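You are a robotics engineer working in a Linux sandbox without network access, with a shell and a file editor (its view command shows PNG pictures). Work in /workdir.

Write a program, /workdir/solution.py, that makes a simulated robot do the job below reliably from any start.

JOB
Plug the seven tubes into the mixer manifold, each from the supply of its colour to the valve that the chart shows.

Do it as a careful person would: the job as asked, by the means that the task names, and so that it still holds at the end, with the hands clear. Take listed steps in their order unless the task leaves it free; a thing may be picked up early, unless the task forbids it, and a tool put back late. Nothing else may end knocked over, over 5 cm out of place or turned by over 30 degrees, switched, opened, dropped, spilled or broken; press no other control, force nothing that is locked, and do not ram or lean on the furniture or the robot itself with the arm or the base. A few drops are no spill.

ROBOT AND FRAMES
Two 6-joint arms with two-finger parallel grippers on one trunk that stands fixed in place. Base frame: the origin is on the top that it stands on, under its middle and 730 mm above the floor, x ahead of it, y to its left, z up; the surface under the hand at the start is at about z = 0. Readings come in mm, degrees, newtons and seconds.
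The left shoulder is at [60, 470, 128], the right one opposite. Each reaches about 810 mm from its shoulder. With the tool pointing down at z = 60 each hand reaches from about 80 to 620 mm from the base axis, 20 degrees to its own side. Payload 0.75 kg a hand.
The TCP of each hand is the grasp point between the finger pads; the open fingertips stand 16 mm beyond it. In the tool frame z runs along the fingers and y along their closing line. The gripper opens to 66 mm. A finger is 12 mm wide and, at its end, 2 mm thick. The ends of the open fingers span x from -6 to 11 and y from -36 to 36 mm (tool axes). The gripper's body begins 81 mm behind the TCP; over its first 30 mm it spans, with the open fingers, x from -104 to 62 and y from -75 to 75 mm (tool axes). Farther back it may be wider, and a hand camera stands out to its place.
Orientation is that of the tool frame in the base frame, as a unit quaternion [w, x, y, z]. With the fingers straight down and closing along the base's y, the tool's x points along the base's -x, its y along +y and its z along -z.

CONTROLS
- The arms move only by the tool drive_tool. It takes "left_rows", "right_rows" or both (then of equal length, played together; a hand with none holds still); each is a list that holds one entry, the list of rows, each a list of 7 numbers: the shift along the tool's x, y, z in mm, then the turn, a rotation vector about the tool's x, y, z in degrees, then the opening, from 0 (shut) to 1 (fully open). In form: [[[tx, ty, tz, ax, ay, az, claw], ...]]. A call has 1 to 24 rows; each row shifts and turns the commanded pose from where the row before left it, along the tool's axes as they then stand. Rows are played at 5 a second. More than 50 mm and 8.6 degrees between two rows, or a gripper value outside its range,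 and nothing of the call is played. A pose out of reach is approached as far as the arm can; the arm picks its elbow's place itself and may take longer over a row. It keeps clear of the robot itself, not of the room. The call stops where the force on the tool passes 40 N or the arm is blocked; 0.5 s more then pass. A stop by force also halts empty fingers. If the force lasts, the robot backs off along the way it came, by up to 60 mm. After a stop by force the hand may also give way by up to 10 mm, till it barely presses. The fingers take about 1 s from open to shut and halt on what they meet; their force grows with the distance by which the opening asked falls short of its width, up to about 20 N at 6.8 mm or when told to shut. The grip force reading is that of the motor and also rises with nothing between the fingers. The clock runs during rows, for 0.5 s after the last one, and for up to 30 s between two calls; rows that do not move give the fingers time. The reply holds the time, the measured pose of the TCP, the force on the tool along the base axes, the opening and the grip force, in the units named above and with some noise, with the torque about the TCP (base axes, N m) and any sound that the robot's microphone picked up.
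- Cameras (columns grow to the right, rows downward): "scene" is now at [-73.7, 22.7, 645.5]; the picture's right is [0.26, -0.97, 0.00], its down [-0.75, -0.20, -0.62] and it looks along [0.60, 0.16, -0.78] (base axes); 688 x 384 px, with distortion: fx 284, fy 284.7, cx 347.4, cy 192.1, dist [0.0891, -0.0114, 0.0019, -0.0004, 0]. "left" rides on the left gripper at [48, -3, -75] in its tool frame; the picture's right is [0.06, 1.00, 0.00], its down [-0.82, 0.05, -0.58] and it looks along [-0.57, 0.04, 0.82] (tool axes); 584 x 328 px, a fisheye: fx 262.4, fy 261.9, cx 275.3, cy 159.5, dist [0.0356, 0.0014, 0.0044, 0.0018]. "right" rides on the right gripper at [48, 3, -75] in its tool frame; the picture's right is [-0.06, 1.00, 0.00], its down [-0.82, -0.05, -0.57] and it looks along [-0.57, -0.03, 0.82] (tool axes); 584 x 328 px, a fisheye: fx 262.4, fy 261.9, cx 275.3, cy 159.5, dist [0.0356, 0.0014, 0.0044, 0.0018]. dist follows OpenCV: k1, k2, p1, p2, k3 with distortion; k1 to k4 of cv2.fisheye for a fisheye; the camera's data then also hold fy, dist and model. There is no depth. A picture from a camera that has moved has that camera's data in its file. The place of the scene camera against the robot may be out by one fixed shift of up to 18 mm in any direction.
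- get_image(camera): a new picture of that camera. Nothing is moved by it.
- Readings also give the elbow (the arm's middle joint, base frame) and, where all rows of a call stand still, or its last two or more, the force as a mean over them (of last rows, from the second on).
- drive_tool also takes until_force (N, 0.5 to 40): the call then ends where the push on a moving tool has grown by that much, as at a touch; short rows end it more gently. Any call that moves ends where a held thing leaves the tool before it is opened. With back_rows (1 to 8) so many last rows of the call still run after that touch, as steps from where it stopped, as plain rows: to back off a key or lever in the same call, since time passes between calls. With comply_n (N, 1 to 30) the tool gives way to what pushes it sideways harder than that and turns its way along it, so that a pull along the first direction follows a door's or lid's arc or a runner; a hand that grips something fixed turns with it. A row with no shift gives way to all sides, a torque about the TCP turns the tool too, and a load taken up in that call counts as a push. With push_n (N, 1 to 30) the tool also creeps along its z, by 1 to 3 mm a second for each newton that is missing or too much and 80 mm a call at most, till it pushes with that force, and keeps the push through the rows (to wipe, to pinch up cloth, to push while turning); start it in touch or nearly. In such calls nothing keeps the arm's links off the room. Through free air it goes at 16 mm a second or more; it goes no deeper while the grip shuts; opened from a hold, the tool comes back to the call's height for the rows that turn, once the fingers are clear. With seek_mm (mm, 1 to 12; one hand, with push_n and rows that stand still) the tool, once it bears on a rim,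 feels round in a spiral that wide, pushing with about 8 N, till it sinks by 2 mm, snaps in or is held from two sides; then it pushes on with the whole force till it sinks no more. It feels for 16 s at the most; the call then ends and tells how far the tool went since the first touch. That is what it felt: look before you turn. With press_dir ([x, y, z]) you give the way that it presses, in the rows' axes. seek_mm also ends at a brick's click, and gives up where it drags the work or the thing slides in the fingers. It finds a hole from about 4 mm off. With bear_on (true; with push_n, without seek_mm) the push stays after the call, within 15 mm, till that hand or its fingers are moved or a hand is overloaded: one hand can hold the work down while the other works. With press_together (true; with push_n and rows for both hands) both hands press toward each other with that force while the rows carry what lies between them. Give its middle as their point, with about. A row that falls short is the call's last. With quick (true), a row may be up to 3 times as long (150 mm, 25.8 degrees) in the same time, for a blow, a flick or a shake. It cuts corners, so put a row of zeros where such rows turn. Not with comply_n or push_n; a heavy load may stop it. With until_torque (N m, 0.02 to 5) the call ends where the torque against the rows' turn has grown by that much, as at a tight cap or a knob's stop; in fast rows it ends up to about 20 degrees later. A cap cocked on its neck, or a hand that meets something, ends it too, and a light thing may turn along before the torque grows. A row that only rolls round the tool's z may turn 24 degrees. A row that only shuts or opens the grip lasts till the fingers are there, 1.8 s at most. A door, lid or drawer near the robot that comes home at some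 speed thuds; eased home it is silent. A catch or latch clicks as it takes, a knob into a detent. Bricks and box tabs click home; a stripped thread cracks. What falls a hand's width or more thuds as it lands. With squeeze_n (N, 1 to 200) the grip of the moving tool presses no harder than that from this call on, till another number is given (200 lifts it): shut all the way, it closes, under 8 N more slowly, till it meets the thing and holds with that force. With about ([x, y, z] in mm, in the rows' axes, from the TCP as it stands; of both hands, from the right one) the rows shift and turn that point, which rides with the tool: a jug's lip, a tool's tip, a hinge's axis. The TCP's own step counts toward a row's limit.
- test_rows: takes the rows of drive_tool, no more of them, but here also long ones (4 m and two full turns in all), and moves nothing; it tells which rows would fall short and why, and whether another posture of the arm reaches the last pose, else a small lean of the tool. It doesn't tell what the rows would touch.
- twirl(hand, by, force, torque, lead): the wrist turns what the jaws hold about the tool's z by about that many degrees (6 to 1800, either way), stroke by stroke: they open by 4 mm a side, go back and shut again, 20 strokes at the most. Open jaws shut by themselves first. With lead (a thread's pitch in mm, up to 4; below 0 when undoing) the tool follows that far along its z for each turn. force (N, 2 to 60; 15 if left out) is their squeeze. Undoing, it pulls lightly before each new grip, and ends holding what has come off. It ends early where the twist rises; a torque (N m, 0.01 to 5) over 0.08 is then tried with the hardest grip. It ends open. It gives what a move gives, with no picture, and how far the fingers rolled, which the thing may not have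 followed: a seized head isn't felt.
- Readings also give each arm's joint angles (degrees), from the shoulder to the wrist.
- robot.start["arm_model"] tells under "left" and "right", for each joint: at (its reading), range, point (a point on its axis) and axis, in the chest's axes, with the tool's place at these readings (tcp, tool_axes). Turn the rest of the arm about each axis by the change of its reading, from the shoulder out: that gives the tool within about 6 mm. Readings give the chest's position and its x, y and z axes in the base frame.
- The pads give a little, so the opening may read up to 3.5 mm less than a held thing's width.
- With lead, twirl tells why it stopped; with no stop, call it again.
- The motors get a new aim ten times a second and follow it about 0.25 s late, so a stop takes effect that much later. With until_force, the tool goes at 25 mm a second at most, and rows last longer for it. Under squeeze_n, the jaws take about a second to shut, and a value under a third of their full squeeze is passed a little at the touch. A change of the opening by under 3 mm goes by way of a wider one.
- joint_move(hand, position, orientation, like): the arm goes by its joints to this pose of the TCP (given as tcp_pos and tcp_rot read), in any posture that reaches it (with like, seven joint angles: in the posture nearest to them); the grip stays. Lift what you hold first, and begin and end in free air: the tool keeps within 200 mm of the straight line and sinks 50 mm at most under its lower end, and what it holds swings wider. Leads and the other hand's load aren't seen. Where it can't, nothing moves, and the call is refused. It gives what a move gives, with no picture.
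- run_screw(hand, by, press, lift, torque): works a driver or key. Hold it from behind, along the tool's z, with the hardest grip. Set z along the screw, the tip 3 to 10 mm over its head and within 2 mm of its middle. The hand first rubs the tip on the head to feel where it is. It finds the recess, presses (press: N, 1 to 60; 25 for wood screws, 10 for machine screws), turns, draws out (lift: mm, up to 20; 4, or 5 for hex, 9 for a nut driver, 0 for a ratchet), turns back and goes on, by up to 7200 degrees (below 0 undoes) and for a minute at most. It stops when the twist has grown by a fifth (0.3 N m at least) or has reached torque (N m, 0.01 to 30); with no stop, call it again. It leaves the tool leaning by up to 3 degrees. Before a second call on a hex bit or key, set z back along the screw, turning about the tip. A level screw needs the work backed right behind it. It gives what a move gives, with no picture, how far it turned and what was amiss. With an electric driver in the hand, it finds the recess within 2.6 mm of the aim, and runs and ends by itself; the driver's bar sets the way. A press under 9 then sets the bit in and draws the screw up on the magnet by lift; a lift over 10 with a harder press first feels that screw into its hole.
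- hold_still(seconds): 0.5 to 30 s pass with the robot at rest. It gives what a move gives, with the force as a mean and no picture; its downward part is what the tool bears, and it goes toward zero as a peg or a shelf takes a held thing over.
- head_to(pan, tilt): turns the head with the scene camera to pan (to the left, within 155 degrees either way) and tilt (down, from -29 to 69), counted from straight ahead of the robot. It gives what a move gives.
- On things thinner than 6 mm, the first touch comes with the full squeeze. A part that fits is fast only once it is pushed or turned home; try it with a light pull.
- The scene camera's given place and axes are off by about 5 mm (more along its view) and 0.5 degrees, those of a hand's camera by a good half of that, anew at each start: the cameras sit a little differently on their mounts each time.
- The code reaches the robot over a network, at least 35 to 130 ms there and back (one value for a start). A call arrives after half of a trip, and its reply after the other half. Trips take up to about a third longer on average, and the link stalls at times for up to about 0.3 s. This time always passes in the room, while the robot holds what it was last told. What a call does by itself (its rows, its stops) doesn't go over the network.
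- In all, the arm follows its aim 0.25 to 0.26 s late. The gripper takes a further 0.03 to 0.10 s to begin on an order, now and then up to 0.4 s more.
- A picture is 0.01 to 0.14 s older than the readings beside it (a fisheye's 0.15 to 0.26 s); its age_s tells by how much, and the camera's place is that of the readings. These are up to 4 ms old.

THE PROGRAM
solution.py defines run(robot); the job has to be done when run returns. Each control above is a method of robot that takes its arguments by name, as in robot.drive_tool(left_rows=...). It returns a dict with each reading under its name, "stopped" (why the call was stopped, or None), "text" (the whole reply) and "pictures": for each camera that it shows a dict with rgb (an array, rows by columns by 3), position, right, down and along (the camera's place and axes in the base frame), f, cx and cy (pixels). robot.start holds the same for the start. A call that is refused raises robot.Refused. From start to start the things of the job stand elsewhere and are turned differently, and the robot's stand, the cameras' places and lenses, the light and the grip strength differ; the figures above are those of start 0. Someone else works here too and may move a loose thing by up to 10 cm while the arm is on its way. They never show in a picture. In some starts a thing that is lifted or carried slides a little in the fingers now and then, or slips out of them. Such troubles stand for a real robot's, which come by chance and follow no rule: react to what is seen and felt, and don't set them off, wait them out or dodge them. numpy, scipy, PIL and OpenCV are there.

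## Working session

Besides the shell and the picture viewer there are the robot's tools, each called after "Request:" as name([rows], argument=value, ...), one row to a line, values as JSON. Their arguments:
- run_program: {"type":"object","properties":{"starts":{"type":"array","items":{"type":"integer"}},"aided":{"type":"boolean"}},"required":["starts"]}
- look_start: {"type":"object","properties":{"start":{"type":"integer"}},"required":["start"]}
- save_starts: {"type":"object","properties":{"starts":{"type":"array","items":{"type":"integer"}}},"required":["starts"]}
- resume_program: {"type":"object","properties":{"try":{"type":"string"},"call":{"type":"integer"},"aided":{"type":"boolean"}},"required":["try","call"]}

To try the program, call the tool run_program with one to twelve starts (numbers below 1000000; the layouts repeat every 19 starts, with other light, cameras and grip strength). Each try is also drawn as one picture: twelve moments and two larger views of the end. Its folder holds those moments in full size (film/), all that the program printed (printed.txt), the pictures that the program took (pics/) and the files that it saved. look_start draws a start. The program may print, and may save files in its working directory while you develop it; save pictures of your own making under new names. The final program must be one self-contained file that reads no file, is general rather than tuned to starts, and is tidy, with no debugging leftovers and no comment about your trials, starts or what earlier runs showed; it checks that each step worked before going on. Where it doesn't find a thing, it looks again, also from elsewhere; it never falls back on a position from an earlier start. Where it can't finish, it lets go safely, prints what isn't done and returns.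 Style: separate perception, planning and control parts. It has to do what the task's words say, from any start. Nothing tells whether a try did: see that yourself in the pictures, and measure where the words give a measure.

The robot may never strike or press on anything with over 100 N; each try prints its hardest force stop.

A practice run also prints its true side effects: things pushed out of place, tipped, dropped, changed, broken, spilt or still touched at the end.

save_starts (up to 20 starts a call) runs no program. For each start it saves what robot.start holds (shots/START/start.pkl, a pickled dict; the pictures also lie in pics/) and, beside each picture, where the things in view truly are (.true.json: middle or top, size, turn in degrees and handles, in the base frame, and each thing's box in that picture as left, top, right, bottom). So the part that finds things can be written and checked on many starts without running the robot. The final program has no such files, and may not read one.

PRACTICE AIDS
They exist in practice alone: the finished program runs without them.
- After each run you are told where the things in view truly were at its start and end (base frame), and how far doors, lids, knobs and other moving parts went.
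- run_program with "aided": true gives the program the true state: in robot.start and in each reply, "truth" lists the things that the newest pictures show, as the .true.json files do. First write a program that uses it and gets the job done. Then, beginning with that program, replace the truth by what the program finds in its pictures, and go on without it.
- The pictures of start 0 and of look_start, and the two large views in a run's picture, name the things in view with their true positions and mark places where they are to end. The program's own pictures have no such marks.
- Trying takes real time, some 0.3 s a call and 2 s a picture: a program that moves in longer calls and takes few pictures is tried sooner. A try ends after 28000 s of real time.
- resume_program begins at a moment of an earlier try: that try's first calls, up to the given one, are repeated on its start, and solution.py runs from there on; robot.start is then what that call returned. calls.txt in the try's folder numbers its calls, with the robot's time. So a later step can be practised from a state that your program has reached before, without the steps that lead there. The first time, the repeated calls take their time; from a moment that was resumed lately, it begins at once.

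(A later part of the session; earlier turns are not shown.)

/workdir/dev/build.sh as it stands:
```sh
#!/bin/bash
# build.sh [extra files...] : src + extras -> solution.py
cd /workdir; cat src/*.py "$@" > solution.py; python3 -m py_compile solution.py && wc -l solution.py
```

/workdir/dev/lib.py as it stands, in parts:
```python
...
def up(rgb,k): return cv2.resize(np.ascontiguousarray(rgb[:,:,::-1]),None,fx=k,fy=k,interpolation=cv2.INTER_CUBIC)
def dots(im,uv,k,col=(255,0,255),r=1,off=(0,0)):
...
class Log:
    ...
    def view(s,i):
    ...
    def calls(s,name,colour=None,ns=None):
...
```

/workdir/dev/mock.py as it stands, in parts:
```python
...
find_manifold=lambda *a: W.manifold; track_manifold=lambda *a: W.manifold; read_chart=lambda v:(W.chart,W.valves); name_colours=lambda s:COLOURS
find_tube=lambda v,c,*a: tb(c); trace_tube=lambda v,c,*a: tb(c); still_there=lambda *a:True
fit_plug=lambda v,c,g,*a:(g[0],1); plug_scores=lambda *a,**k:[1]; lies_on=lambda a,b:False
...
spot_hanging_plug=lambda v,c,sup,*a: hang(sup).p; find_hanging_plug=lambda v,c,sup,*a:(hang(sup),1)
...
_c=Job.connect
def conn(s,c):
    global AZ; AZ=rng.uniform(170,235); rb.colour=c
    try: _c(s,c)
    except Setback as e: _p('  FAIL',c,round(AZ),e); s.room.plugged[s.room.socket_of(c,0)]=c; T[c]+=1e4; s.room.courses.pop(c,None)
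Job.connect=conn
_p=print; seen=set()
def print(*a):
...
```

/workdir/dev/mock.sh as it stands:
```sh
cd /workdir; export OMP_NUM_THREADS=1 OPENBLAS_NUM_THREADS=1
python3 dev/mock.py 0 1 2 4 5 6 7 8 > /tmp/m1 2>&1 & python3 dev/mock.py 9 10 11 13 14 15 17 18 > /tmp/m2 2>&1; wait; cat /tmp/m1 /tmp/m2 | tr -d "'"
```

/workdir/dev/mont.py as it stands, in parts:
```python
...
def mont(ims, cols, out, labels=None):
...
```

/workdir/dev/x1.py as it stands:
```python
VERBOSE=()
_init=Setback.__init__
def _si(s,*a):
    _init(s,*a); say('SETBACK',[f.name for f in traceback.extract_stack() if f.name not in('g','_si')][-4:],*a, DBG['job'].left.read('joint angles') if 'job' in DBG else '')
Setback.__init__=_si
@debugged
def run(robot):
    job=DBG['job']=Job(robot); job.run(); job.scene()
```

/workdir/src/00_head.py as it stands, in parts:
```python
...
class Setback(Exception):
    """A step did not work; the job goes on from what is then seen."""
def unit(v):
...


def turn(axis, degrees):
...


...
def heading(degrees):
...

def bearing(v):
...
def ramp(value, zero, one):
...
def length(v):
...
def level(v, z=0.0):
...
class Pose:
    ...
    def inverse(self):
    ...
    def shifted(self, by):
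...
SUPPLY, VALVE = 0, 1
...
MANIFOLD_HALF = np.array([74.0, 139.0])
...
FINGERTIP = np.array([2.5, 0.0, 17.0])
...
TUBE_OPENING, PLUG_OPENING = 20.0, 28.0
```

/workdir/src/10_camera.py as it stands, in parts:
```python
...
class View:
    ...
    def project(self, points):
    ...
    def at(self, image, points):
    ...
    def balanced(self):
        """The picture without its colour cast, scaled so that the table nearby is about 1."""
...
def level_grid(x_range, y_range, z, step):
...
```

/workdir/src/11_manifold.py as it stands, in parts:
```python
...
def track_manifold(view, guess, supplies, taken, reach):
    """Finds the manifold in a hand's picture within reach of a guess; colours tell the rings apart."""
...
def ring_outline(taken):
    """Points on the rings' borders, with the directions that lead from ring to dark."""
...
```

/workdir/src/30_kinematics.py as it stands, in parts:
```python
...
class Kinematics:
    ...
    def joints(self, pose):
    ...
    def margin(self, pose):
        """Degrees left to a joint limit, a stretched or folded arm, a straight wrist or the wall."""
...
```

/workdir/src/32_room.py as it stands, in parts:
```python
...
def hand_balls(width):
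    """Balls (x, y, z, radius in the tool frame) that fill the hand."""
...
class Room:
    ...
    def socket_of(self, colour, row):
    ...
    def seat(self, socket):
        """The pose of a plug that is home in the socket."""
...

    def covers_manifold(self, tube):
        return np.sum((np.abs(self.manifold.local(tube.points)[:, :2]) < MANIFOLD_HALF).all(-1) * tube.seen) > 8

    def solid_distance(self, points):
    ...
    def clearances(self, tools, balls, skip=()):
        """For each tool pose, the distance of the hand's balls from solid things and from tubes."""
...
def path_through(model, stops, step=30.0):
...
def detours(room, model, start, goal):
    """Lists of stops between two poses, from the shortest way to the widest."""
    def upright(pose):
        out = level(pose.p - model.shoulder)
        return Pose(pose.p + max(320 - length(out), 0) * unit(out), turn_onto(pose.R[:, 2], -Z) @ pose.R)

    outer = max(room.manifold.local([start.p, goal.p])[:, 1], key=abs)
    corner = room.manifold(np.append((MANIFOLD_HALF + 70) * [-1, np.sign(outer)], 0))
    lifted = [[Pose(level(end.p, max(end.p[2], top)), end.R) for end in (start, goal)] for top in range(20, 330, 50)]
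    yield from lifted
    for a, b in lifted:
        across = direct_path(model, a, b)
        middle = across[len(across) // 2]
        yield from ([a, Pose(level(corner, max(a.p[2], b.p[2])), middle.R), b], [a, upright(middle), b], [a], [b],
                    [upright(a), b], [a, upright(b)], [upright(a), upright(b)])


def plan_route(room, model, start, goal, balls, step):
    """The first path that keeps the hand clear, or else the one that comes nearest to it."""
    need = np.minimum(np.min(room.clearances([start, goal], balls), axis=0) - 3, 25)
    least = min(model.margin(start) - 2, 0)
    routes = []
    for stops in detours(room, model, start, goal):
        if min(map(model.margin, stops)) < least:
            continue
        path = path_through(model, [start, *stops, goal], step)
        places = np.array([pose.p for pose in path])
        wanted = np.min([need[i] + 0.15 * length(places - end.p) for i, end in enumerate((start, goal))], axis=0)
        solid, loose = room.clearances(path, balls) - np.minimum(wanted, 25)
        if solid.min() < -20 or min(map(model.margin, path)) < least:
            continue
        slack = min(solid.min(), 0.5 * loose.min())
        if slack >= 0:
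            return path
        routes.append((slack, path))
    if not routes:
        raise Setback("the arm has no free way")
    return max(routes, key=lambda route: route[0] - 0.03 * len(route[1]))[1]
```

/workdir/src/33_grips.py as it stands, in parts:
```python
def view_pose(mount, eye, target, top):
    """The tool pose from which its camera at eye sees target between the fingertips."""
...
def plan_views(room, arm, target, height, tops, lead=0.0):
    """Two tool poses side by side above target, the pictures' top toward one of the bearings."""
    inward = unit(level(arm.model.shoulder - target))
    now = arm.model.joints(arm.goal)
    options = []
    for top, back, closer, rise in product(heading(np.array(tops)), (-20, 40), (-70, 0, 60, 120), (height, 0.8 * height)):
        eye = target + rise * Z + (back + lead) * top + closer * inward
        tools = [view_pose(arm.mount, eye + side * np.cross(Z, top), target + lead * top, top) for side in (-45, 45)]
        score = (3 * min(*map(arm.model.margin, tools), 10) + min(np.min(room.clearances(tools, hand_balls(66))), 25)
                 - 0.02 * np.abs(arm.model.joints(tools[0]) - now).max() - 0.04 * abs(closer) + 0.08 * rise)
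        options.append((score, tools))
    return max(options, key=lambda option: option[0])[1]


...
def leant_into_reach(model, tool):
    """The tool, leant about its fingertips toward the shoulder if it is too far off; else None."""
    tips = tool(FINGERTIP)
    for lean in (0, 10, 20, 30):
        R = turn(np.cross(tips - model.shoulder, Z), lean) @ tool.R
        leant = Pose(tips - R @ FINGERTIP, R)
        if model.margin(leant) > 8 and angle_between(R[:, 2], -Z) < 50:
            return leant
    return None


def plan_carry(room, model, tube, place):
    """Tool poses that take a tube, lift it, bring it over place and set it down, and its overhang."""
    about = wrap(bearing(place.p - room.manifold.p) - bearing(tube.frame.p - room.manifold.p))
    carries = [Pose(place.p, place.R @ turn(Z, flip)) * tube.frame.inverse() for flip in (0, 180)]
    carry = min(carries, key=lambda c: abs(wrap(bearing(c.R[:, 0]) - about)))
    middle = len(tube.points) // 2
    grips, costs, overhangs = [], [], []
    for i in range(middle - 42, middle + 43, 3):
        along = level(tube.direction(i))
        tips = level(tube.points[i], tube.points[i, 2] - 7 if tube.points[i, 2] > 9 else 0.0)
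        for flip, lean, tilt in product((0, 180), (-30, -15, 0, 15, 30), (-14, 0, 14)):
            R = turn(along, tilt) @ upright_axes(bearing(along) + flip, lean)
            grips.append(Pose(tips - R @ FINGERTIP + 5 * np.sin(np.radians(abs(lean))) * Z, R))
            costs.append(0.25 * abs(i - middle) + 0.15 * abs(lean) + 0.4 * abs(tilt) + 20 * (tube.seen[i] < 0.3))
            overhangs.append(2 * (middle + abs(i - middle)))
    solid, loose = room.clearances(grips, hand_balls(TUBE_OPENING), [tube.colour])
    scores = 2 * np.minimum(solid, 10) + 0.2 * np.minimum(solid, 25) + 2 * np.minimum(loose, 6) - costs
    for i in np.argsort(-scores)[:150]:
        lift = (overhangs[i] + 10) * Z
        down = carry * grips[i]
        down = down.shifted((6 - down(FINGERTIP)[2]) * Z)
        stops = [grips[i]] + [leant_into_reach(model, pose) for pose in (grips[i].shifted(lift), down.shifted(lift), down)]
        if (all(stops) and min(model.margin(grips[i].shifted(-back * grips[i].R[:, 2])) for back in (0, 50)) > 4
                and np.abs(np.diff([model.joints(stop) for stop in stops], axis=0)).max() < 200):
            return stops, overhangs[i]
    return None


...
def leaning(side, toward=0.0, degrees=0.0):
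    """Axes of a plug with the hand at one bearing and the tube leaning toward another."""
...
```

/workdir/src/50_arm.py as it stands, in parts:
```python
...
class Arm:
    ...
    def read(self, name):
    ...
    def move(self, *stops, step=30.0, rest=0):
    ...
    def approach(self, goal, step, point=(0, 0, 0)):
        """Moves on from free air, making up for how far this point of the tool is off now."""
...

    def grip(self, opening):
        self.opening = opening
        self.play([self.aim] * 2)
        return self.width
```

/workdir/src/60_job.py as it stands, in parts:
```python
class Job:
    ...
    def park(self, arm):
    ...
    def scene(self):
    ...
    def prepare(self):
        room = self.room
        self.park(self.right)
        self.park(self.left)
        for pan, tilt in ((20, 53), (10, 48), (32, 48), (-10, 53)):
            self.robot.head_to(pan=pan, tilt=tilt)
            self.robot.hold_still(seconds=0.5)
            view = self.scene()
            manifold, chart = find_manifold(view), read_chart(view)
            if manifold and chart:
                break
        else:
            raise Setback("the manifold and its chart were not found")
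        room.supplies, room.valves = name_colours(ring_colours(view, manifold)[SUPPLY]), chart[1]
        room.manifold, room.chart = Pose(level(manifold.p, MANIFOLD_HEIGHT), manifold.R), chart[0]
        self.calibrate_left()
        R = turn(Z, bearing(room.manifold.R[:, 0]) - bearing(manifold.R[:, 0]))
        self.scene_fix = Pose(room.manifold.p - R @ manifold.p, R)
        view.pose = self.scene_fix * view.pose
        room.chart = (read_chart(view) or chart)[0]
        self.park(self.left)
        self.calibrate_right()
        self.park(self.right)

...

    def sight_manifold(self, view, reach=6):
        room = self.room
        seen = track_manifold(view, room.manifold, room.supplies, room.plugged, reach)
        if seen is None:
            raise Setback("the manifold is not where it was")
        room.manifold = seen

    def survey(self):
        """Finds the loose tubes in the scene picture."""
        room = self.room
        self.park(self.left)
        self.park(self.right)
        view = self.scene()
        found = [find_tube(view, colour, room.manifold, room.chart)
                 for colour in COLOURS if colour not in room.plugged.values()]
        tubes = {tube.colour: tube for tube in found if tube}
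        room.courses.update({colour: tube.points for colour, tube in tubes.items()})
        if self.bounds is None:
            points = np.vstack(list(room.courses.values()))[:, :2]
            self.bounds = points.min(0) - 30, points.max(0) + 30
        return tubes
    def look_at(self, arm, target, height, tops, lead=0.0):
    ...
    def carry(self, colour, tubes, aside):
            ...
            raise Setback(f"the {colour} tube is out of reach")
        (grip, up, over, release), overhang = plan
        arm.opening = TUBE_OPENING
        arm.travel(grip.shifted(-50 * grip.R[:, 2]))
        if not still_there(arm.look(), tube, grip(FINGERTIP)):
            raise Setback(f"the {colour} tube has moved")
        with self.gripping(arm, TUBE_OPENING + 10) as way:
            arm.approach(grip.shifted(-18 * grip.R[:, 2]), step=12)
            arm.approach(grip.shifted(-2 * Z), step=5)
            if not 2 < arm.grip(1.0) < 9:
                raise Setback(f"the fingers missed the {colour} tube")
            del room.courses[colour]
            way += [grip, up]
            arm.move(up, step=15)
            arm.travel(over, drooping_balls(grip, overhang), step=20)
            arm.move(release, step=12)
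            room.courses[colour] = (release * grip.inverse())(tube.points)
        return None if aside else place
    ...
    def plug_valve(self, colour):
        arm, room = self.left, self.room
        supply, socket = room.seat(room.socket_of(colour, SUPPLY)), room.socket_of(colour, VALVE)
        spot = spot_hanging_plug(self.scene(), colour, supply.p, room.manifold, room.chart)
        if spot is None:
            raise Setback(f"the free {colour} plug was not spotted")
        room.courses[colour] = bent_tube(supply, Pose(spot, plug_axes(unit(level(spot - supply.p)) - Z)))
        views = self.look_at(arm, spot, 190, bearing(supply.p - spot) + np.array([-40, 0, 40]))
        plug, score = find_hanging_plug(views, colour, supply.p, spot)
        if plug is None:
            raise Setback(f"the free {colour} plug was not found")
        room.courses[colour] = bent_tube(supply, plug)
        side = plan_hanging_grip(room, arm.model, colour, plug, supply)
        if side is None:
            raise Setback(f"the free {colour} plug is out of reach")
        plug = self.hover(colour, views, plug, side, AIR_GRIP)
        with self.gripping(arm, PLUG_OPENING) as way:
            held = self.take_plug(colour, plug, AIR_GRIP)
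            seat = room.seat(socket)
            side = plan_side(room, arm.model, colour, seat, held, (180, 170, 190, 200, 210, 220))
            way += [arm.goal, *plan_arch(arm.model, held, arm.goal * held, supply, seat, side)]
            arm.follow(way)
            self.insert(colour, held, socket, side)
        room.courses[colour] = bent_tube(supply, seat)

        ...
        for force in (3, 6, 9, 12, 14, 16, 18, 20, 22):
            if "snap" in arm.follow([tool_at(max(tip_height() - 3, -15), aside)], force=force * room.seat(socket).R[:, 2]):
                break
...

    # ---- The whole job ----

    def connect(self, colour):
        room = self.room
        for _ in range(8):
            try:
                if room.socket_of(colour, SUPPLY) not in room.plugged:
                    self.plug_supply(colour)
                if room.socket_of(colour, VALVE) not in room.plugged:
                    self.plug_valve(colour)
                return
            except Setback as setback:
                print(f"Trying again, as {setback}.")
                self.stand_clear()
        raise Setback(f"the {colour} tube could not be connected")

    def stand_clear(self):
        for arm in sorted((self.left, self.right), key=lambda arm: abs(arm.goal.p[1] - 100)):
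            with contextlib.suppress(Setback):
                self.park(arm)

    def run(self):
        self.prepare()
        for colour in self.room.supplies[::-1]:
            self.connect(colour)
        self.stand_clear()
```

```bash
cd /workdir; cat > dev/ed.py <<'E'
def sub(f,a,b):
    f='/workdir/src/'+f if not f.startswith('/') else f
    s=open(f).read(); assert s.count(a)==1,(f,a,s.count(a)); open(f,'w').write(s.replace(a,b))
E
python3 - <<'E'
exec(open('/workdir/dev/ed.py').read())
sub('33_grips.py','''            grips.append(Pose(tips - R @ FINGERTIP + 5 * np.sin(np.radians(abs(lean))) * Z, R))
''','''            grips.append(Pose(tips - R @ FINGERTIP + np.abs(R[2]) @ [5, TUBE_OPENING / 3, 0] * Z, R))
''')
sub('60_job.py','''            arm.approach(grip.shifted(-2 * Z), step=5)
''','''            arm.approach(grip.shifted(2 * Z), step=5)
            arm.lower_to_touch(4)
''')
sub('50_arm.py','''    def grip(self, opening):
''','''    def lower_to_touch(self, most):
        for _ in range(0, most, 2):
            if self.read("contact_force")[2] < 9:
                self.move(self.goal.shifted(-2 * Z))

    def grip(self, opening):
''')
sub('/workdir/dev/mock.py',"AZ=rng.uniform(170,235)","AZ=rng.uniform(150,205)")
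E
cat dev/mock2.py; bash dev/mock.sh
```

```text
_pr=plan_route; _n=[0]
def plan_route(room,model,start,goal,balls,step):
    try: return _pr(room,model,start,goal,balls,step)
    except Setback:
        print(str([f.name for f in traceback.extract_stack()][-4:-2]),str(start.p.round()),str(model.joints(start).round()),round(model.margin(start)),'->',str(goal.p.round()),str(model.joints(goal).round()),round(model.margin(goal))); raise
0 t 823 cpu 16 {m: (0, park, bro), c: (13, insert, ora)}
1 t 868 cpu 16 {m: (0, park, bro), c: (11, carry, ora)}
2 t 936 cpu 21 {m: (0, carry, yel), c: (10, look_at, red)}
4 t 814 cpu 15 {m: (0, park, bro), c: (10, carry, red)}
   blue [lay_out, carry] [295. -46. 147.] [  61.   26.   68.   -0.   85. -115.] 41 -> [140. 131. 153.] [82. 40. 46. -0. 74. -8.] 20
   blue Trying again, as the arm has no free way.
   blue [lay_out, carry] [294. -47. 147.] [  61.   26.   69.    0.   85. -115.] 41 -> [140. 131. 153.] [82. 40. 46. -0. 74. -8.] 20
   blue [lay_out, carry] [292. -48. 147.] [  61.   26.   70.   -0.   85. -115.] 41 -> [140. 131. 153.] [82. 40. 46. -0. 74. -8.] 20
   blue [lay_out, carry] [292. -49. 147.] [  61.   25.   70.   -0.   85. -115.] 41 -> [140. 131. 153.] [82. 40. 46. -0. 74. -8.] 20
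   blue [lay_out, carry] [291. -50. 147.] [  61.   25.   70.   -0.   85. -115.] 41 -> [140. 131. 153.] [82. 40. 46. -0. 74. -8.] 20
   blue [lay_out, carry] [291. -51. 147.] [  61.   25.   71.    0.   85. -115.] 41 -> [140. 131. 153.] [82. 40. 46. -0. 74. -8.] 20
   blue [lay_out, carry] [291. -51. 147.] [  61.   25.   71.    0.   84. -115.] 42 -> [140. 131. 153.] [82. 40. 46. -0. 74. -8.] 20
   blue [lay_out, carry] [290. -52. 147.] [  61.   24.   71.    0.   84. -115.] 42 -> [140. 131. 153.] [82. 40. 46. -0. 74. -8.] 20
  FAIL blue 194 the blue tube could not be connected
   orange Trying again, as the orange tube is out of reach.
  FAIL orange 178 the orange tube could not be connected
   brown Trying again, as the brown tube is out of reach.
  FAIL brown 172 the brown tube could not be connected
5 t 830 cpu 26 {m: (-1, park, yel), c: (-19, look_at, yel)}
6 t 843 cpu 16 {m: (4, park, bro), c: (-9, look_at, red)}
7 t 826 cpu 15 {m: (0, park, yel), c: (-1, look_at, red)}
8 t 872 cpu 16 {m: (0, carry, yel), c: (-10, look_at, yel)}
9 t 840 cpu 17 {m: (1, park, ), c: (6, look_at, yel)}
10 t 863 cpu 17 {m: (1, park, bro), c: (-17, carry, yel)}
11 t 831 cpu 14 {m: (-1, park, bro), c: (13, insert, bro)}
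13 t 806 cpu 16 {m: (-1, park, yel), c: (7, look_at, red)}
14 t 902 cpu 17 {m: (-1, park, yel), c: (3, gripping, red)}
15 t 841 cpu 14 {m: (0, park, yel), c: (1, look_at, yel)}
   red Trying again, as the arm cannot bring the plug to its socket.
   red [look_along, look_at] [280. 480. 330.] [ -3. -23.  93.  -0. 110.  -3.] 16 -> [10368. 10432.   141.] [-44.  78.  12.  -1.  80. -41.] -25
   red Trying again, as the arm has no free way.
  FAIL red 196 the red tube could not be connected
17 t 773 cpu 29 {m: (1, look_at, ora), c: (7, gripping, yel)}
18 t 819 cpu 15 {m: (1, park, bro), c: (13, gripping, bro)}
```

```bash
cd /workdir; cat dev/rooms.py; ls shots; python3 - <<'E'
exec(open('/workdir/dev/lib.py').read())
ims=[]
for s in range(19):
    im=cv2.imread(f'shots/{s}/pics/000_scene.png'); ims.append(cv2.resize(im[60:300,130:530],None,fx=1.0,fy=1.0))
mont(ims,5,'v/a.png',[str(s) for s in range(19)])
E
```

```text
exec(open('/workdir/dev/lib.py').read())
out={}
for s in range(19):
    v=View(shot(s)['pictures']['scene']); M=find_manifold(v); C=read_chart(v)
    if M and C:
        out[s]=(level(M.p,32),turn(Z,bearing(M.R[:,0])),C[0].p,C[0].R); print(s,M.p[:2].round(),bearing(M.R[:,0]).round(),M.local(C[0].p)[:2].round(),bearing(C[0].R[:,0]).round(),end=' | ')
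pickle.dump(out,open('dev/rooms.pkl','wb'))
0
1
10
11
12
13
14
15
16
17
18
19
2
3
4
5
6
7
8
9
```

View /workdir/v/a.png

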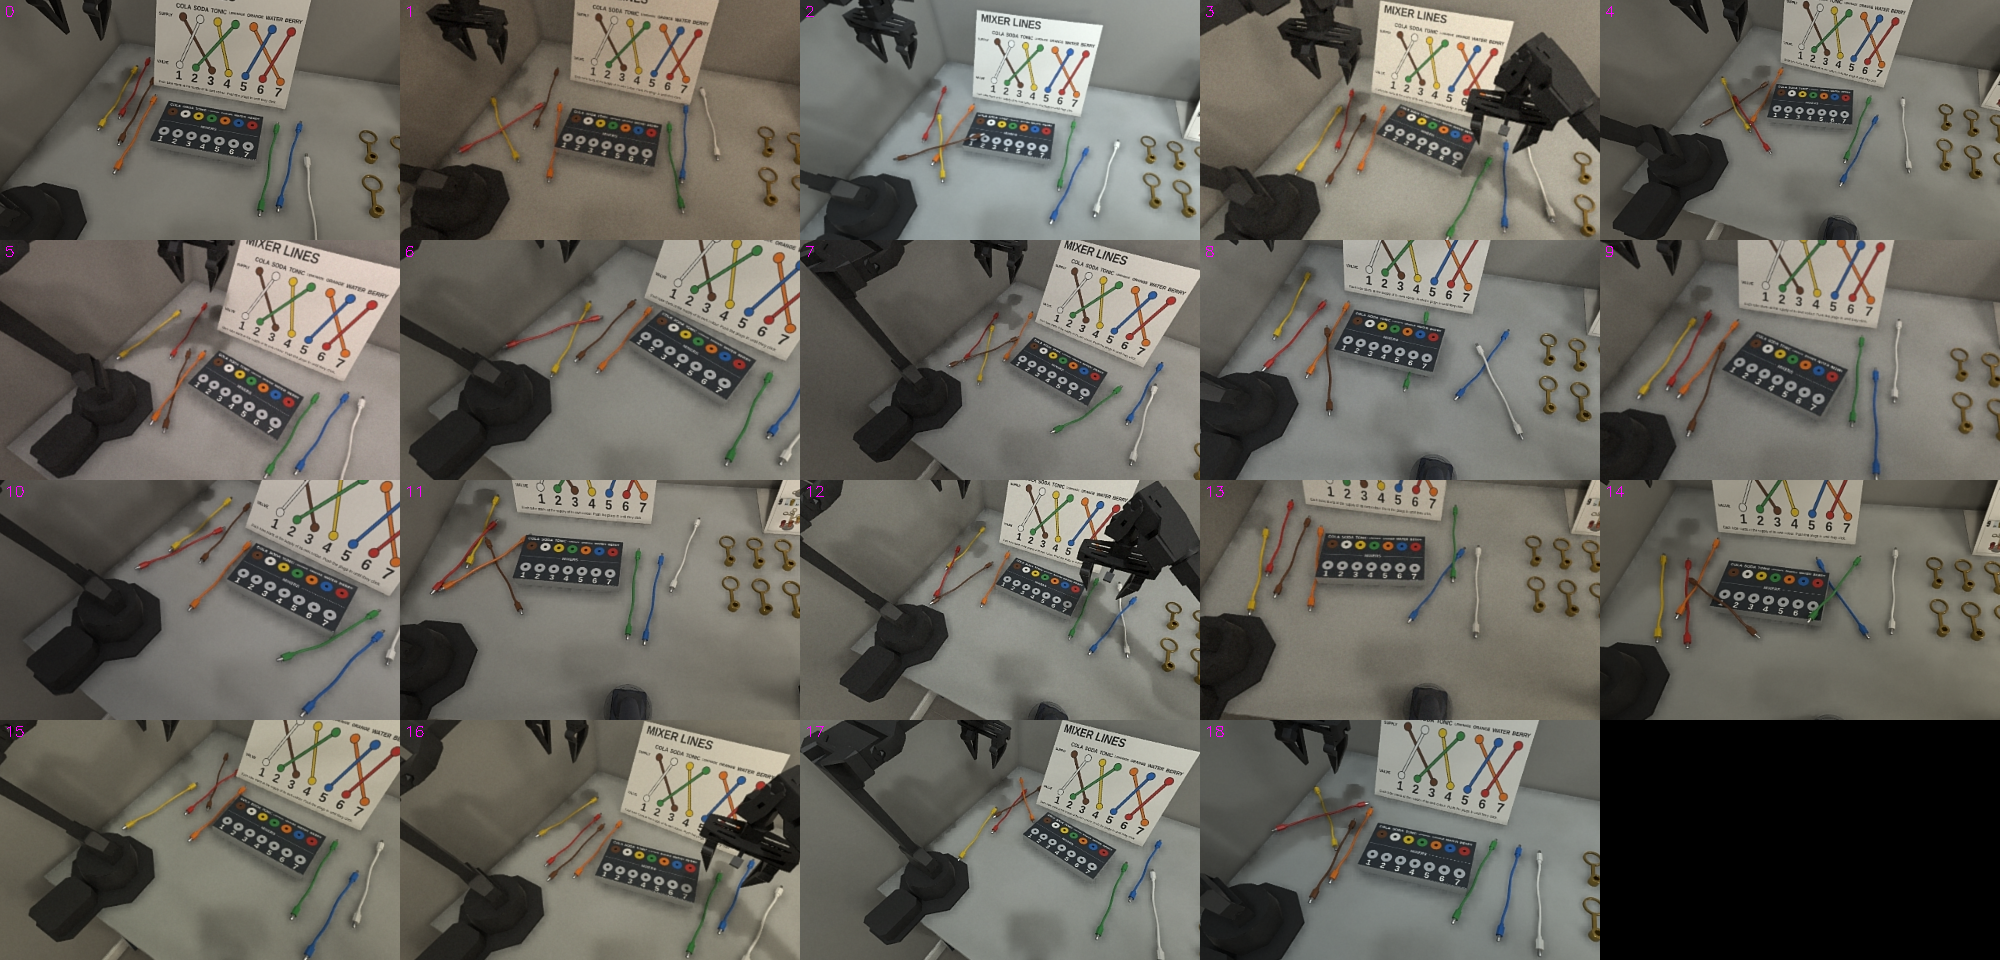

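```bash
cd /workdir; cat > dev/mock2.py <<'E'
_pr=plan_route; _n=[0]
def plan_route(room,model,start,goal,balls,step):
    try: return _pr(room,model,start,goal,balls,step)
    except Setback:
        _n[0]+=1
        if _n[0]==1:
            _p(str([f.name for f in traceback.extract_stack()][-4:-2]),str(start.p.round()),str(model.joints(start).round()),round(model.margin(start)),'->',str(goal.p.round()),str(model.joints(goal).round()),round(model.margin(goal)),room.clearances([start,goal],balls))
            for st in list(detours(room,model,start,goal))[:7]:
                P=path_through(model,[start,*st,goal],step); c=room.clearances(P,balls); i=c[0].argmin(); d=room.solid_distance(P[i](balls[:,:3]))-balls[:,3]
                _p('   ',round(min(map(model.margin,P))),c[0].min().round(),P[i].p.round(),P[i](balls[d.argmin(),:3]).round())
        raise
_pc=plan_carry
def plan_carry(room,model,tube,place):
    r=_pc(room,model,tube,place)
    if r is None: print(str(tube.points[[0,-1]].round().tolist()),str(place.p),round(bearing(place.R[:,0])))
    return r
_ra=plan_raise
def plan_raise(model,held,start,seat,side):
    try: return _ra(model,held,start,seat,side)
    except Setback: print('raise',str(start.p),str(seat.p),side,str(model.joints(start*held.inverse())),str(model.joints(Pose(seat.p,leaning(side))*held.inverse()))); raise
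E
python3 dev/mock.py 5 17 | cut -c1-250; python3 dev/rooms.py
```

```text
['lay_out', 'carry'] [295. -46. 147.] [  61.   26.   68.   -0.   85. -115.] 41 -> [140. 131. 153.] [82. 40. 46. -0. 74. -8.] 20 (array([66.75, 34.57]), array([46.23, 29.13]))
    20 -7.0 [173. 105. 152.] [206.  39.  28.]
    20 -7.0 [173. 105. 152.] [206.  39.  28.]
    20 -7.0 [173. 105. 152.] [206.  39.  28.]
    15 4.0 [173. 105. 170.] [206.  39.  46.]
    -14 35.0 [140. 131. 153.] [147.  69.  22.]
    -14 35.0 [140. 131. 153.] [147.  69.  22.]
    -14 35.0 [140. 131. 153.] [147.  69.  22.]
   blue Trying again, as the arm has no free way.
  FAIL blue 194 the blue tube could not be connected
   orange [[87.0, 346.0, 5.0], [325.0, 357.0, 5.0]] [140.   135.26   0.  ] 85
   orange Trying again, as the orange tube is out of reach.
  FAIL orange 178 the orange tube could not be connected
   brown [[85.0, 310.0, 4.0], [307.0, 396.0, 4.0]] [140.   155.26   0.  ] 85
   brown Trying again, as the brown tube is out of reach.
  FAIL brown 172 the brown tube could not be connected
5 t 830 cpu 25 {'m': (-1, 'park', 'yel'), 'c': (-19, 'look_at', 'yel')}
   red raise [601.29 476.85   7.55] [448.85  61.85  43.  ] 45 [   3.86   26.51  111.03 -110.02   12.67  121.41] [32.28 55.8  43.46 40.7  91.46 74.38]
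   red Trying again, as the arm cannot bring the plug to its socket.
   red Trying again, as the arm has no free way.
  FAIL red 196 the red tube could not be connected
17 t 773 cpu 29 {'m': (1, 'look_at', 'ora'), 'c': (7, 'gripping', 'yel')}
0 [396. 173.] 2.0 [162. -15.] 2.0 | 1 [351. 178.] 3.0 [214. -30.] 1.0 | 2 [395. 190.] 5.0 [174. -42.] 2.0 | 4 [370. 188.] 11.0 [163. -74.] 0.0 | 5 [276. 175.] -5.0 [189. -21.] 1.0 | 6 [430. 190.] -5.0 [133.  -8.] 1.0 | 7 [381. 199.] -2.0 [183. -39.] 1.0 | 8 [340. 198.] -2.0 [165. -23.] 0.0 | 9 [337. 195.] -16.0 [218.  36.] 1.0 | 10 [390. 187.] 4.0 [120. -27.] 1.0 | 11 [365. 190.] 1.0 [178. -36.] 2.0 | 13 [372. 199.] 6.0 [199.  -1.] 1.0 | 14 [341. 186.] -2.0 [211. -12.] 1.0 | 15 [387. 197.] -1.0 [172. -24.] 0.0 | 17 [429. 180.] -8.0 [152. -11.] 2.0 | 18 [374. 185.] 4.0 [204. -30.] 2.0 | 
```

```bash
cd /workdir; python3 - <<'E'
exec(open('/workdir/dev/ed.py').read())
sub('33_grips.py','''    """The tool, leant about its fingertips toward the shoulder if it is too far off; else None."""''','''    """The tool, leant about its fingertips toward or from the shoulder till it is in reach; else None."""''')
sub('33_grips.py','for lean in (0, 10, 20, 30):','for lean in (0, 10, -10, 20, -20, 30, -30):')
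sub('33_grips.py','''    solid, loose = room.clearances(grips, hand_balls(TUBE_OPENING), [tube.colour])
''','''    balls = np.vstack([hand_balls(TUBE_OPENING), np.append(FINGERTIP - 4 * Z, 6)])
    solid, loose = room.clearances(grips, balls, [tube.colour])
''')
sub('32_room.py','''        solid, loose = room.clearances(path, balls) - np.minimum(wanted, 25)
        if solid.min() < -20 or min(map(model.margin, path)) < least:
            continue
''','''        clearances = room.clearances(path, balls)
        if clearances[0].min() < min(need[0], 0) - 10 or min(map(model.margin, path)) < least:
            continue
        solid, loose = clearances - np.minimum(wanted, 25)
''')
E
sed -n '/^def plan_route/,$p' src/32_room.py | head -8
```

```text
def plan_route(room, model, start, goal, balls, step):
    """The first path that keeps the hand clear, or else the one that comes nearest to it."""
    need = np.minimum(np.min(room.clearances([start, goal], balls), axis=0) - 3, 25)
    least = min(model.margin(start) - 2, 0)
    routes = []
    for stops in detours(room, model, start, goal):
        if min(map(model.margin, stops)) < least:
            continue
```

```bash
cd /workdir; sed -i 's/min(need\[0\], 0) - 10/min(*need, 0) - 10/' src/32_room.py; grep -n track_manifold runs/017_start3/printed.txt | tail -12; python3 - <<'E'
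exec(open('/workdir/dev/lib.py').read())
L=Log('017_start3'); ims=[]
for n,a,r in list(L.calls('track_manifold'))[-6:]:
    v=a[0]; im=up(v.rgb,1); p,_=ring_outline(()); dots(im,v.project((r or a[1])(p)),1,r=0); ims.append(im)
mont(ims,3,'v/a.png',['']*6)
E
```

```text
98:[391 617] track_manifold (91, '[ 0.   0.5 -0.9] [0.2 0.2 0.1]')
104:[420 658] track_manifold (97, '[-0.3 -0.7  0.7] [-0.2 -0.2  0.1]')
106:[422 660] track_manifold (98, '[-0.1 -0.6 -1.2] [ 0.  -0.2 -0.1]')
113:[469 745] track_manifold (107, '[0.6 1.  1.3] [-0. -0. -0.]')
115:[471 747] track_manifold (108, '[-0.5  0.4 -0.7] [ 0.   0.1 -0.1]')
121:[500 795] track_manifold (114, '[ 0.8 -0.7  1. ] [-0.1 -0.   0.2]')
123:[502 796] track_manifold (115, '[-0.4 -0.4 -2. ] [ 0.3 -0.  -0.3]')
130:[550 875] track_manifold (124, None)
136:[572 925] track_manifold (130, '[-0.1  0.8  1.5] [-0.1  0.   0.1]')
138:[574 926] track_manifold (131, '[-0.4 -0.1 -1.2] [-0.   0.2  0.1]')
144:[603 971] track_manifold (137, '[ 0.6 -0.5  1.6] [-0.2  0.   0.2]')
146:[605 972] track_manifold (138, '[-0.2  0.6 -1.3] [ 0.1 -0.1 -0.2]')
```

View /workdir/v/a.png

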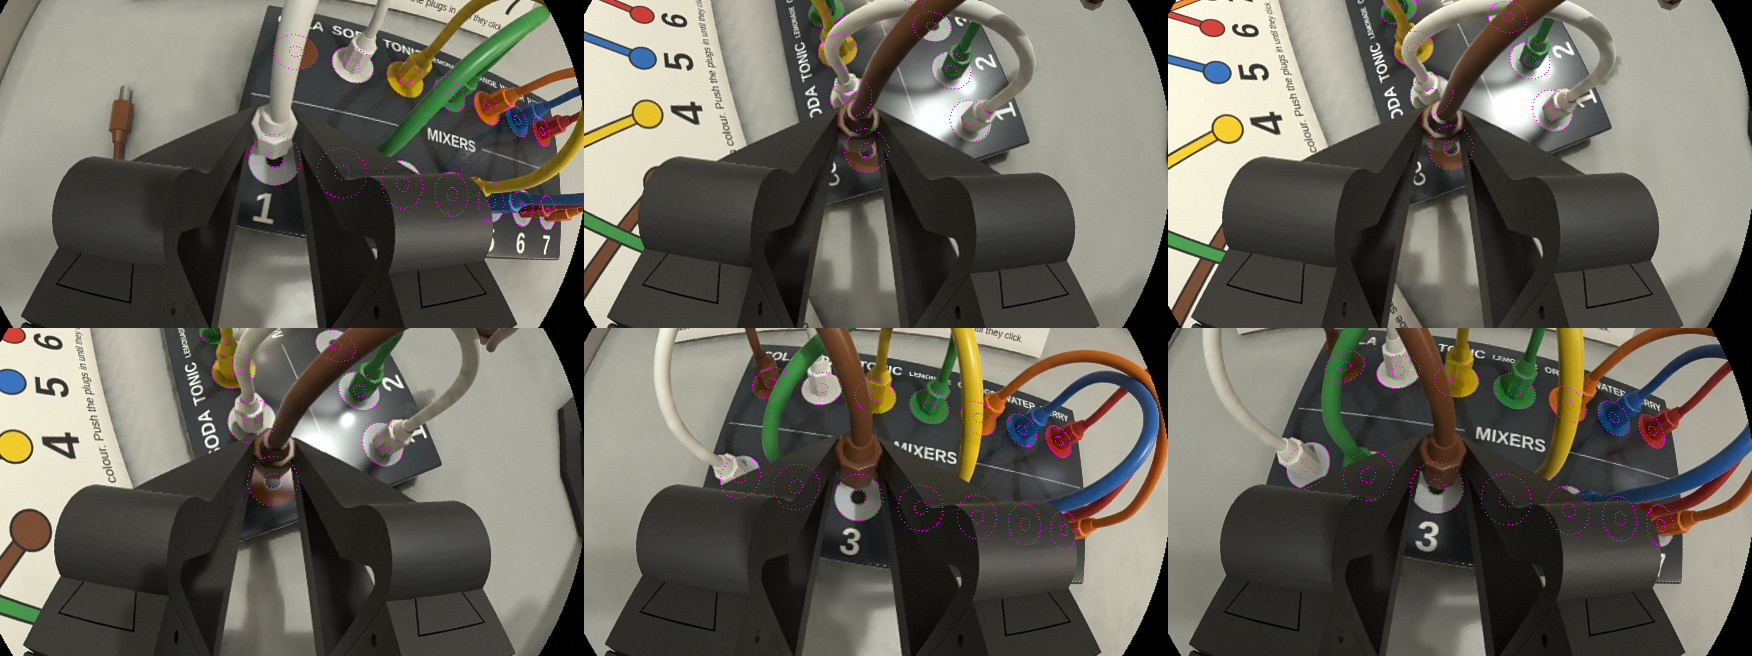

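```bash
cd /workdir; cat >> src/11_manifold.py <<'E'


def shifted_manifold(view, last):
    """Where the scene picture shows the dark top now, if that is clearly not where it last was."""
    rim = np.array([(x, y, 0) for x, y in product(np.linspace(-1, 1, 9), np.linspace(-1, 1, 13)) if 1 in (abs(x), abs(y))])
    inside, outside = (rim * np.append(MANIFOLD_HALF + margin, 0) for margin in (-7, 9))
    dark = ramp(view.balanced.min(-1), 0.7, 0.45)

    def scores(R, places):
        inner, outer = (view.at(dark, places[:, None] + points @ R.T) for points in (inside, outside))
        return (inner - 0.5 * outer).mean(1)

    best, pose = scores(last.R, last.p + level_grid((-6, 7), (-6, 7), 0, 3).reshape(-1, 3)).max() + 0.1, None
    places = last.p + level_grid((-120, 121), (-120, 121), 0, 4).reshape(-1, 3)
    for yaw in range(-30, 31, 3):
        found = scores(turn(Z, yaw) @ last.R, places)
        if found.max() > best:
            best, pose = found.max(), Pose(places[found.argmax()], turn(Z, yaw) @ last.R)
    return pose
E
cat > dev/t16.py <<'E'
exec(open('/workdir/dev/lib.py').read())
rng=np.random.default_rng(0)
for d in sorted(glob.glob('runs/%s_*'%sys.argv[1])):
    L=Log(os.path.basename(d)); rooms_=[(n,a[0]) for n,a,r in L.calls('plan_carry')]; fp=0; E=[]
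    for i,v in enumerate(L.d['views']):
        if v['fisheye'] or v['where'][-1]=='prepare': continue
        room=([x for m,x in rooms_ if m<v['n']] or [rooms_[0][1]])[-1]; sc=L.view(i); M=room.manifold
        fp+=shifted_manifold(sc,M) is not None
        s=rng.uniform(15,100); r=shifted_manifold(sc,Pose(M.p+s*heading(rng.uniform(0,360)),turn(Z,rng.uniform(-10,10))@M.R))
        E.append(round(length(r.p-M.p)) if r else f'none{s:.0f}')
    print(L.name,'false',fp,E)
E
python3 dev/t16.py 017
```

```text
017_start0 false 0 [3, 3, 4, 3, 3, 3, 4, 4, 4, 2, 4, 5, 3, 3, 2, 2]
017_start1 false 0 [3, 1, 2, 3, 4, 1, 2, 4, 3, 3, 3, 4, 4, 3, 3, 4, 3, 4]
017_start3 false 0 [3, 3, 3, 5, 5, 4, 5, 5, 3, 4, 2, 5, 3, 2, 2, 4]
017_start9 false 0 [2, 2, 3, 6, 4, 3, 3, 4, 2, 4, 2, 5, 5, 4, 2, 4, 5]
```

```bash
cd /workdir; python3 - <<'E'
exec(open('/workdir/dev/ed.py').read())
sub('60_job.py','''    def sight_manifold(self, view, reach=6):
        room = self.room
        seen = track_manifold(view, room.manifold, room.supplies, room.plugged, reach)
        if seen is None:
            raise Setback("the manifold is not where it was")
        room.manifold = seen
''','''    def sight_manifold(self, view, reach=6):
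        room = self.room
        seen = track_manifold(view, room.manifold, room.supplies, room.plugged, reach)
        if seen:
            room.manifold = seen
        elif shifted_manifold(self.scene(), room.manifold):
            raise Setback("the manifold is not where it was")

    def overview(self):
        """A scene picture; if it shows that the manifold has moved, the left hand looks where to."""
        view = self.scene()
        moved = shifted_manifold(view, self.room.manifold)
        if moved is None:
            return view
        self.room.move_manifold(moved)
        for close in self.look_at(self.left, moved.p, 240, [0]):
            self.sight_manifold(close, reach=21)
        self.park(self.left)
        return self.scene()
''')
sub('60_job.py','''        view = self.scene()
        found = [find_tube''','''        view = self.overview()
        found = [find_tube''')
sub('60_job.py','spot_hanging_plug(self.scene(),','spot_hanging_plug(self.overview(),')
sub('32_room.py','''    def covers_manifold(''','''    def move_manifold(self, pose):
        shift, self.manifold = pose * self.manifold.inverse(), pose
        self.courses.update({colour: shift(self.courses[colour]) for colour in self.plugged.values()})

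    def covers_manifold(''')
s=open('src/60_job.py').read()
i=s.index('    # ---- The whole job ----')
s=s[:i]+'''    # ---- The whole job ----

    def connect(self, colour):
        room = self.room
        for row, step in ((SUPPLY, self.plug_supply), (VALVE, self.plug_valve)):
            for _ in range(5):
                if room.socket_of(colour, row) in room.plugged:
                    break
                self.attempt(step, colour)
            if room.socket_of(colour, row) not in room.plugged:
                return

    def attempt(self, step, *arguments):
        try:
            step(*arguments)
        except Setback as setback:
            print(f"Setback: {setback}.")
            self.stand_clear()
            return False
        return True

    def stand_clear(self):
        for arm in sorted((self.left, self.right), key=lambda arm: abs(arm.goal.p[1] - 100)):
            with contextlib.suppress(Setback):
                self.park(arm)

    def inspect(self):
        room = self.room
        views = self.look_at(self.left, room.manifold.p, 240, [0])

    def run(self):
        self.prepare()
        for _ in range(2):
            for colour in self.room.supplies[::-1]:
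                self.connect(colour)
        self.attempt(self.inspect)
        self.stand_clear()
'''
open('src/60_job.py','w').write(s)
sub('/workdir/dev/mock.py','''    try: _c(s,c)
    except Setback as e: _p('  FAIL',c,round(AZ),e); s.room.plugged[s.room.socket_of(c,0)]=c; T[c]+=1e4; s.room.courses.pop(c,None)''','''    _c(s,c)
    if s.room.socket_of(c,1) not in s.room.plugged: _p('  FAIL',c,round(AZ)); s.room.plugged[s.room.socket_of(c,0)]=s.room.plugged[s.room.socket_of(c,1)]=c; T[c]+=1e4; s.room.courses.pop(c,None)''')
sub('/workdir/dev/mock.py',"still_there=lambda *a:True","still_there=lambda *a:True; shifted_manifold=lambda *a:None")
E
bash dev/mock.sh | cut -c1-200
```

```text
0 t 826 cpu 14 {m: (0, park, bro), c: (13, insert, ora)}
1 t 885 cpu 16 {m: (-1, look_at, bro), c: (11, carry, ora)}
2 t 933 cpu 18 {m: (2, park, bro), c: (10, look_at, red)}
4 t 817 cpu 15 {m: (-1, look_at, bro), c: (11, carry, ora)}
5 t 857 cpu 20 {m: (-1, park, yel), c: (-19, look_at, yel)}
6 t 846 cpu 16 {m: (4, park, bro), c: (-9, look_at, red)}
7 t 830 cpu 14 {m: (0, park, yel), c: (-1, look_at, red)}
8 t 877 cpu 16 {m: (0, carry, yel), c: (-10, look_at, yel)}
9 t 846 cpu 16 {m: (1, park, ), c: (6, look_at, yel)}
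[lay_out, carry] [419. 531. 173.] [-20. -18. 130.  34.  35. 135.] 24 -> [446. 511.  67.] [ -6.  13. 105.  -0.  62.  -8.] 16 (array([ 0.99, 28.14]), array([155.78,  53.83]))
    16 -33.0 [431. 523. 126.] [383. 619. 209.]
    16 -33.0 [431. 523. 128.] [384. 619. 210.]
    16 -35.0 [431. 523. 150.] [385. 621. 231.]
    16 -36.0 [432. 522. 172.] [394. 622. 255.]
    16 -33.0 [432. 522. 220.] [393. 619. 306.]
    16 -32.0 [431. 523. 270.] [380. 618. 352.]
    15 -30.0 [431. 523. 320.] [379. 616. 404.]
   yellow Setback: the arm has no free way.
  FAIL yellow 178
10 t 888 cpu 20 {m: (1, park, bro), c: (2, look_at, yel)}
11 t 847 cpu 14 {m: (-1, park, bro), c: (13, insert, bro)}
13 t 812 cpu 15 {m: (-1, park, yel), c: (7, look_at, red)}
14 t 907 cpu 17 {m: (-1, park, yel), c: (3, gripping, red)}
15 t 849 cpu 15 {m: (0, park, yel), c: (1, look_at, yel)}
17 t 843 cpu 16 {m: (0, look_at, ora), c: (8, gripping, bro)}
18 t 822 cpu 14 {m: (0, look_at, bro), c: (13, gripping, bro)}
```

```bash
cd /workdir; python3 - <<'E'
exec(open('/workdir/dev/ed.py').read())
sub('32_room.py','''        yield from ([a, Pose(level(corner, max(a.p[2], b.p[2])), middle.R), b], [a, upright(middle), b], [a], [b],
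                    [upright(a), b], [a, upright(b)], [upright(a), upright(b)])
''','''        inward = 70 * unit(level(room.manifold(-150 * X) - middle.p))
        yield from ([a, Pose(level(corner, max(a.p[2], b.p[2])), middle.R), b], [a, upright(middle), b], [a], [b],
                    [a, a.shifted(inward), b.shifted(inward), b], [upright(a), b], [a, upright(b)],
                    [upright(a), upright(b)])
''')
E
bash dev/mock.sh | cut -c1-200
```

```text
0 t 825 cpu 15 {m: (0, park, bro), c: (13, insert, ora)}
1 t 884 cpu 15 {m: (-1, look_at, bro), c: (11, carry, ora)}
2 t 933 cpu 19 {m: (2, park, bro), c: (10, look_at, red)}
4 t 817 cpu 14 {m: (-1, look_at, bro), c: (11, carry, ora)}
5 t 858 cpu 18 {m: (-1, park, yel), c: (-19, look_at, yel)}
6 t 847 cpu 15 {m: (4, park, bro), c: (-9, look_at, red)}
7 t 830 cpu 16 {m: (0, park, yel), c: (-1, look_at, red)}
8 t 877 cpu 16 {m: (0, park, ), c: (-10, look_at, yel)}
9 t 845 cpu 14 {m: (0, park, bro), c: (6, look_at, yel)}
10 t 876 cpu 14 {m: (1, park, bro), c: (1, look_at, yel)}
11 t 847 cpu 15 {m: (-1, park, bro), c: (13, insert, bro)}
13 t 814 cpu 16 {m: (-1, park, bro), c: (7, look_at, red)}
14 t 907 cpu 16 {m: (-1, park, bro), c: (3, gripping, red)}
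15 t 849 cpu 14 {m: (0, park, yel), c: (1, look_at, yel)}
17 t 843 cpu 16 {m: (4, look_at, ora), c: (8, gripping, bro)}
18 t 822 cpu 15 {m: (0, look_at, bro), c: (13, gripping, bro)}
```

```bash
cd /workdir; python3 - <<'E'
exec(open('/workdir/dev/ed.py').read())
sub('33_grips.py','''    for top, back, closer, rise in product(heading(np.array(tops)), (-20, 40), (-70, 0, 60, 120), (height, 0.8 * height)):
        eye = target + rise * Z + (back + lead) * top + closer * inward
        tools = [view_pose(arm.mount, eye + side * np.cross(Z, top), target + lead * top, top) for side in (-45, 45)]
        score = (3 * min(*map(arm.model.margin, tools), 10) + min(np.min(room.clearances(tools, hand_balls(66))), 25)
                 - 0.02 * np.abs(arm.model.joints(tools[0]) - now).max() - 0.04 * abs(closer) + 0.08 * rise)
        options.append((score, tools))
    return max(options, key=lambda option: option[0])[1]
''','''    for top, back, closer, aside, rise in product(heading(np.array(tops)), (-20, 40), (-70, 0, 60, 120), (-50, 0, 50),
                                                  (height, 0.8 * height)):
        eye = target + rise * Z + (back + lead) * top + closer * inward
        tools = [view_pose(arm.mount, eye + (aside + side) * np.cross(Z, top), target + lead * top, top)
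                 for side in (-45, 45)]
        pairs.append(tools)
        scores.append(3 * min(*map(arm.model.margin, tools), 10) - 0.02 * np.abs(arm.model.joints(tools[0]) - now).max()
                      - 0.04 * abs(closer) - 0.12 * abs(aside) + 0.08 * rise)
    clear = np.min(room.clearances(sum(pairs, []), hand_balls(66)), axis=0).reshape(-1, 2).min(1)
    return pairs[np.argmax(scores + np.minimum(clear, 25))]
''')
sub('33_grips.py','''    now = arm.model.joints(arm.goal)
    options = []
''','''    now = arm.model.joints(arm.goal)
    pairs, scores = [], []
''')
E
bash dev/mock.sh | cut -c1-200; bash dev/build.sh dev/dbg.py dev/x1.py
```

```text
0 t 825 cpu 17 {m: (0, park, bro), c: (13, insert, ora)}
1 t 884 cpu 17 {m: (-1, look_at, bro), c: (11, carry, ora)}
2 t 932 cpu 20 {m: (2, park, bro), c: (12, insert, bro)}
4 t 816 cpu 15 {m: (0, park, bro), c: (11, carry, ora)}
5 t 855 cpu 18 {m: (-1, park, yel), c: (-4, plug_valve, red)}
6 t 847 cpu 17 {m: (4, park, bro), c: (7, gripping, blu)}
7 t 830 cpu 17 {m: (0, park, yel), c: (12, insert, bro)}
8 t 852 cpu 17 {m: (0, park, ), c: (15, gripping, red)}
9 t 845 cpu 17 {m: (0, park, bro), c: (15, gripping, bro)}
10 t 854 cpu 15 {m: (1, park, bro), c: (10, insert, blu)}
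11 t 847 cpu 16 {m: (-1, park, bro), c: (13, insert, bro)}
13 t 814 cpu 17 {m: (-1, park, bro), c: (12, carry, blu)}
14 t 907 cpu 17 {m: (-1, park, bro), c: (3, gripping, red)}
15 t 849 cpu 17 {m: (0, park, yel), c: (8, carry, gre)}
17 t 843 cpu 17 {m: (4, look_at, ora), c: (8, gripping, bro)}
18 t 822 cpu 17 {m: (0, look_at, bro), c: (13, gripping, bro)}
1674 solution.py
```

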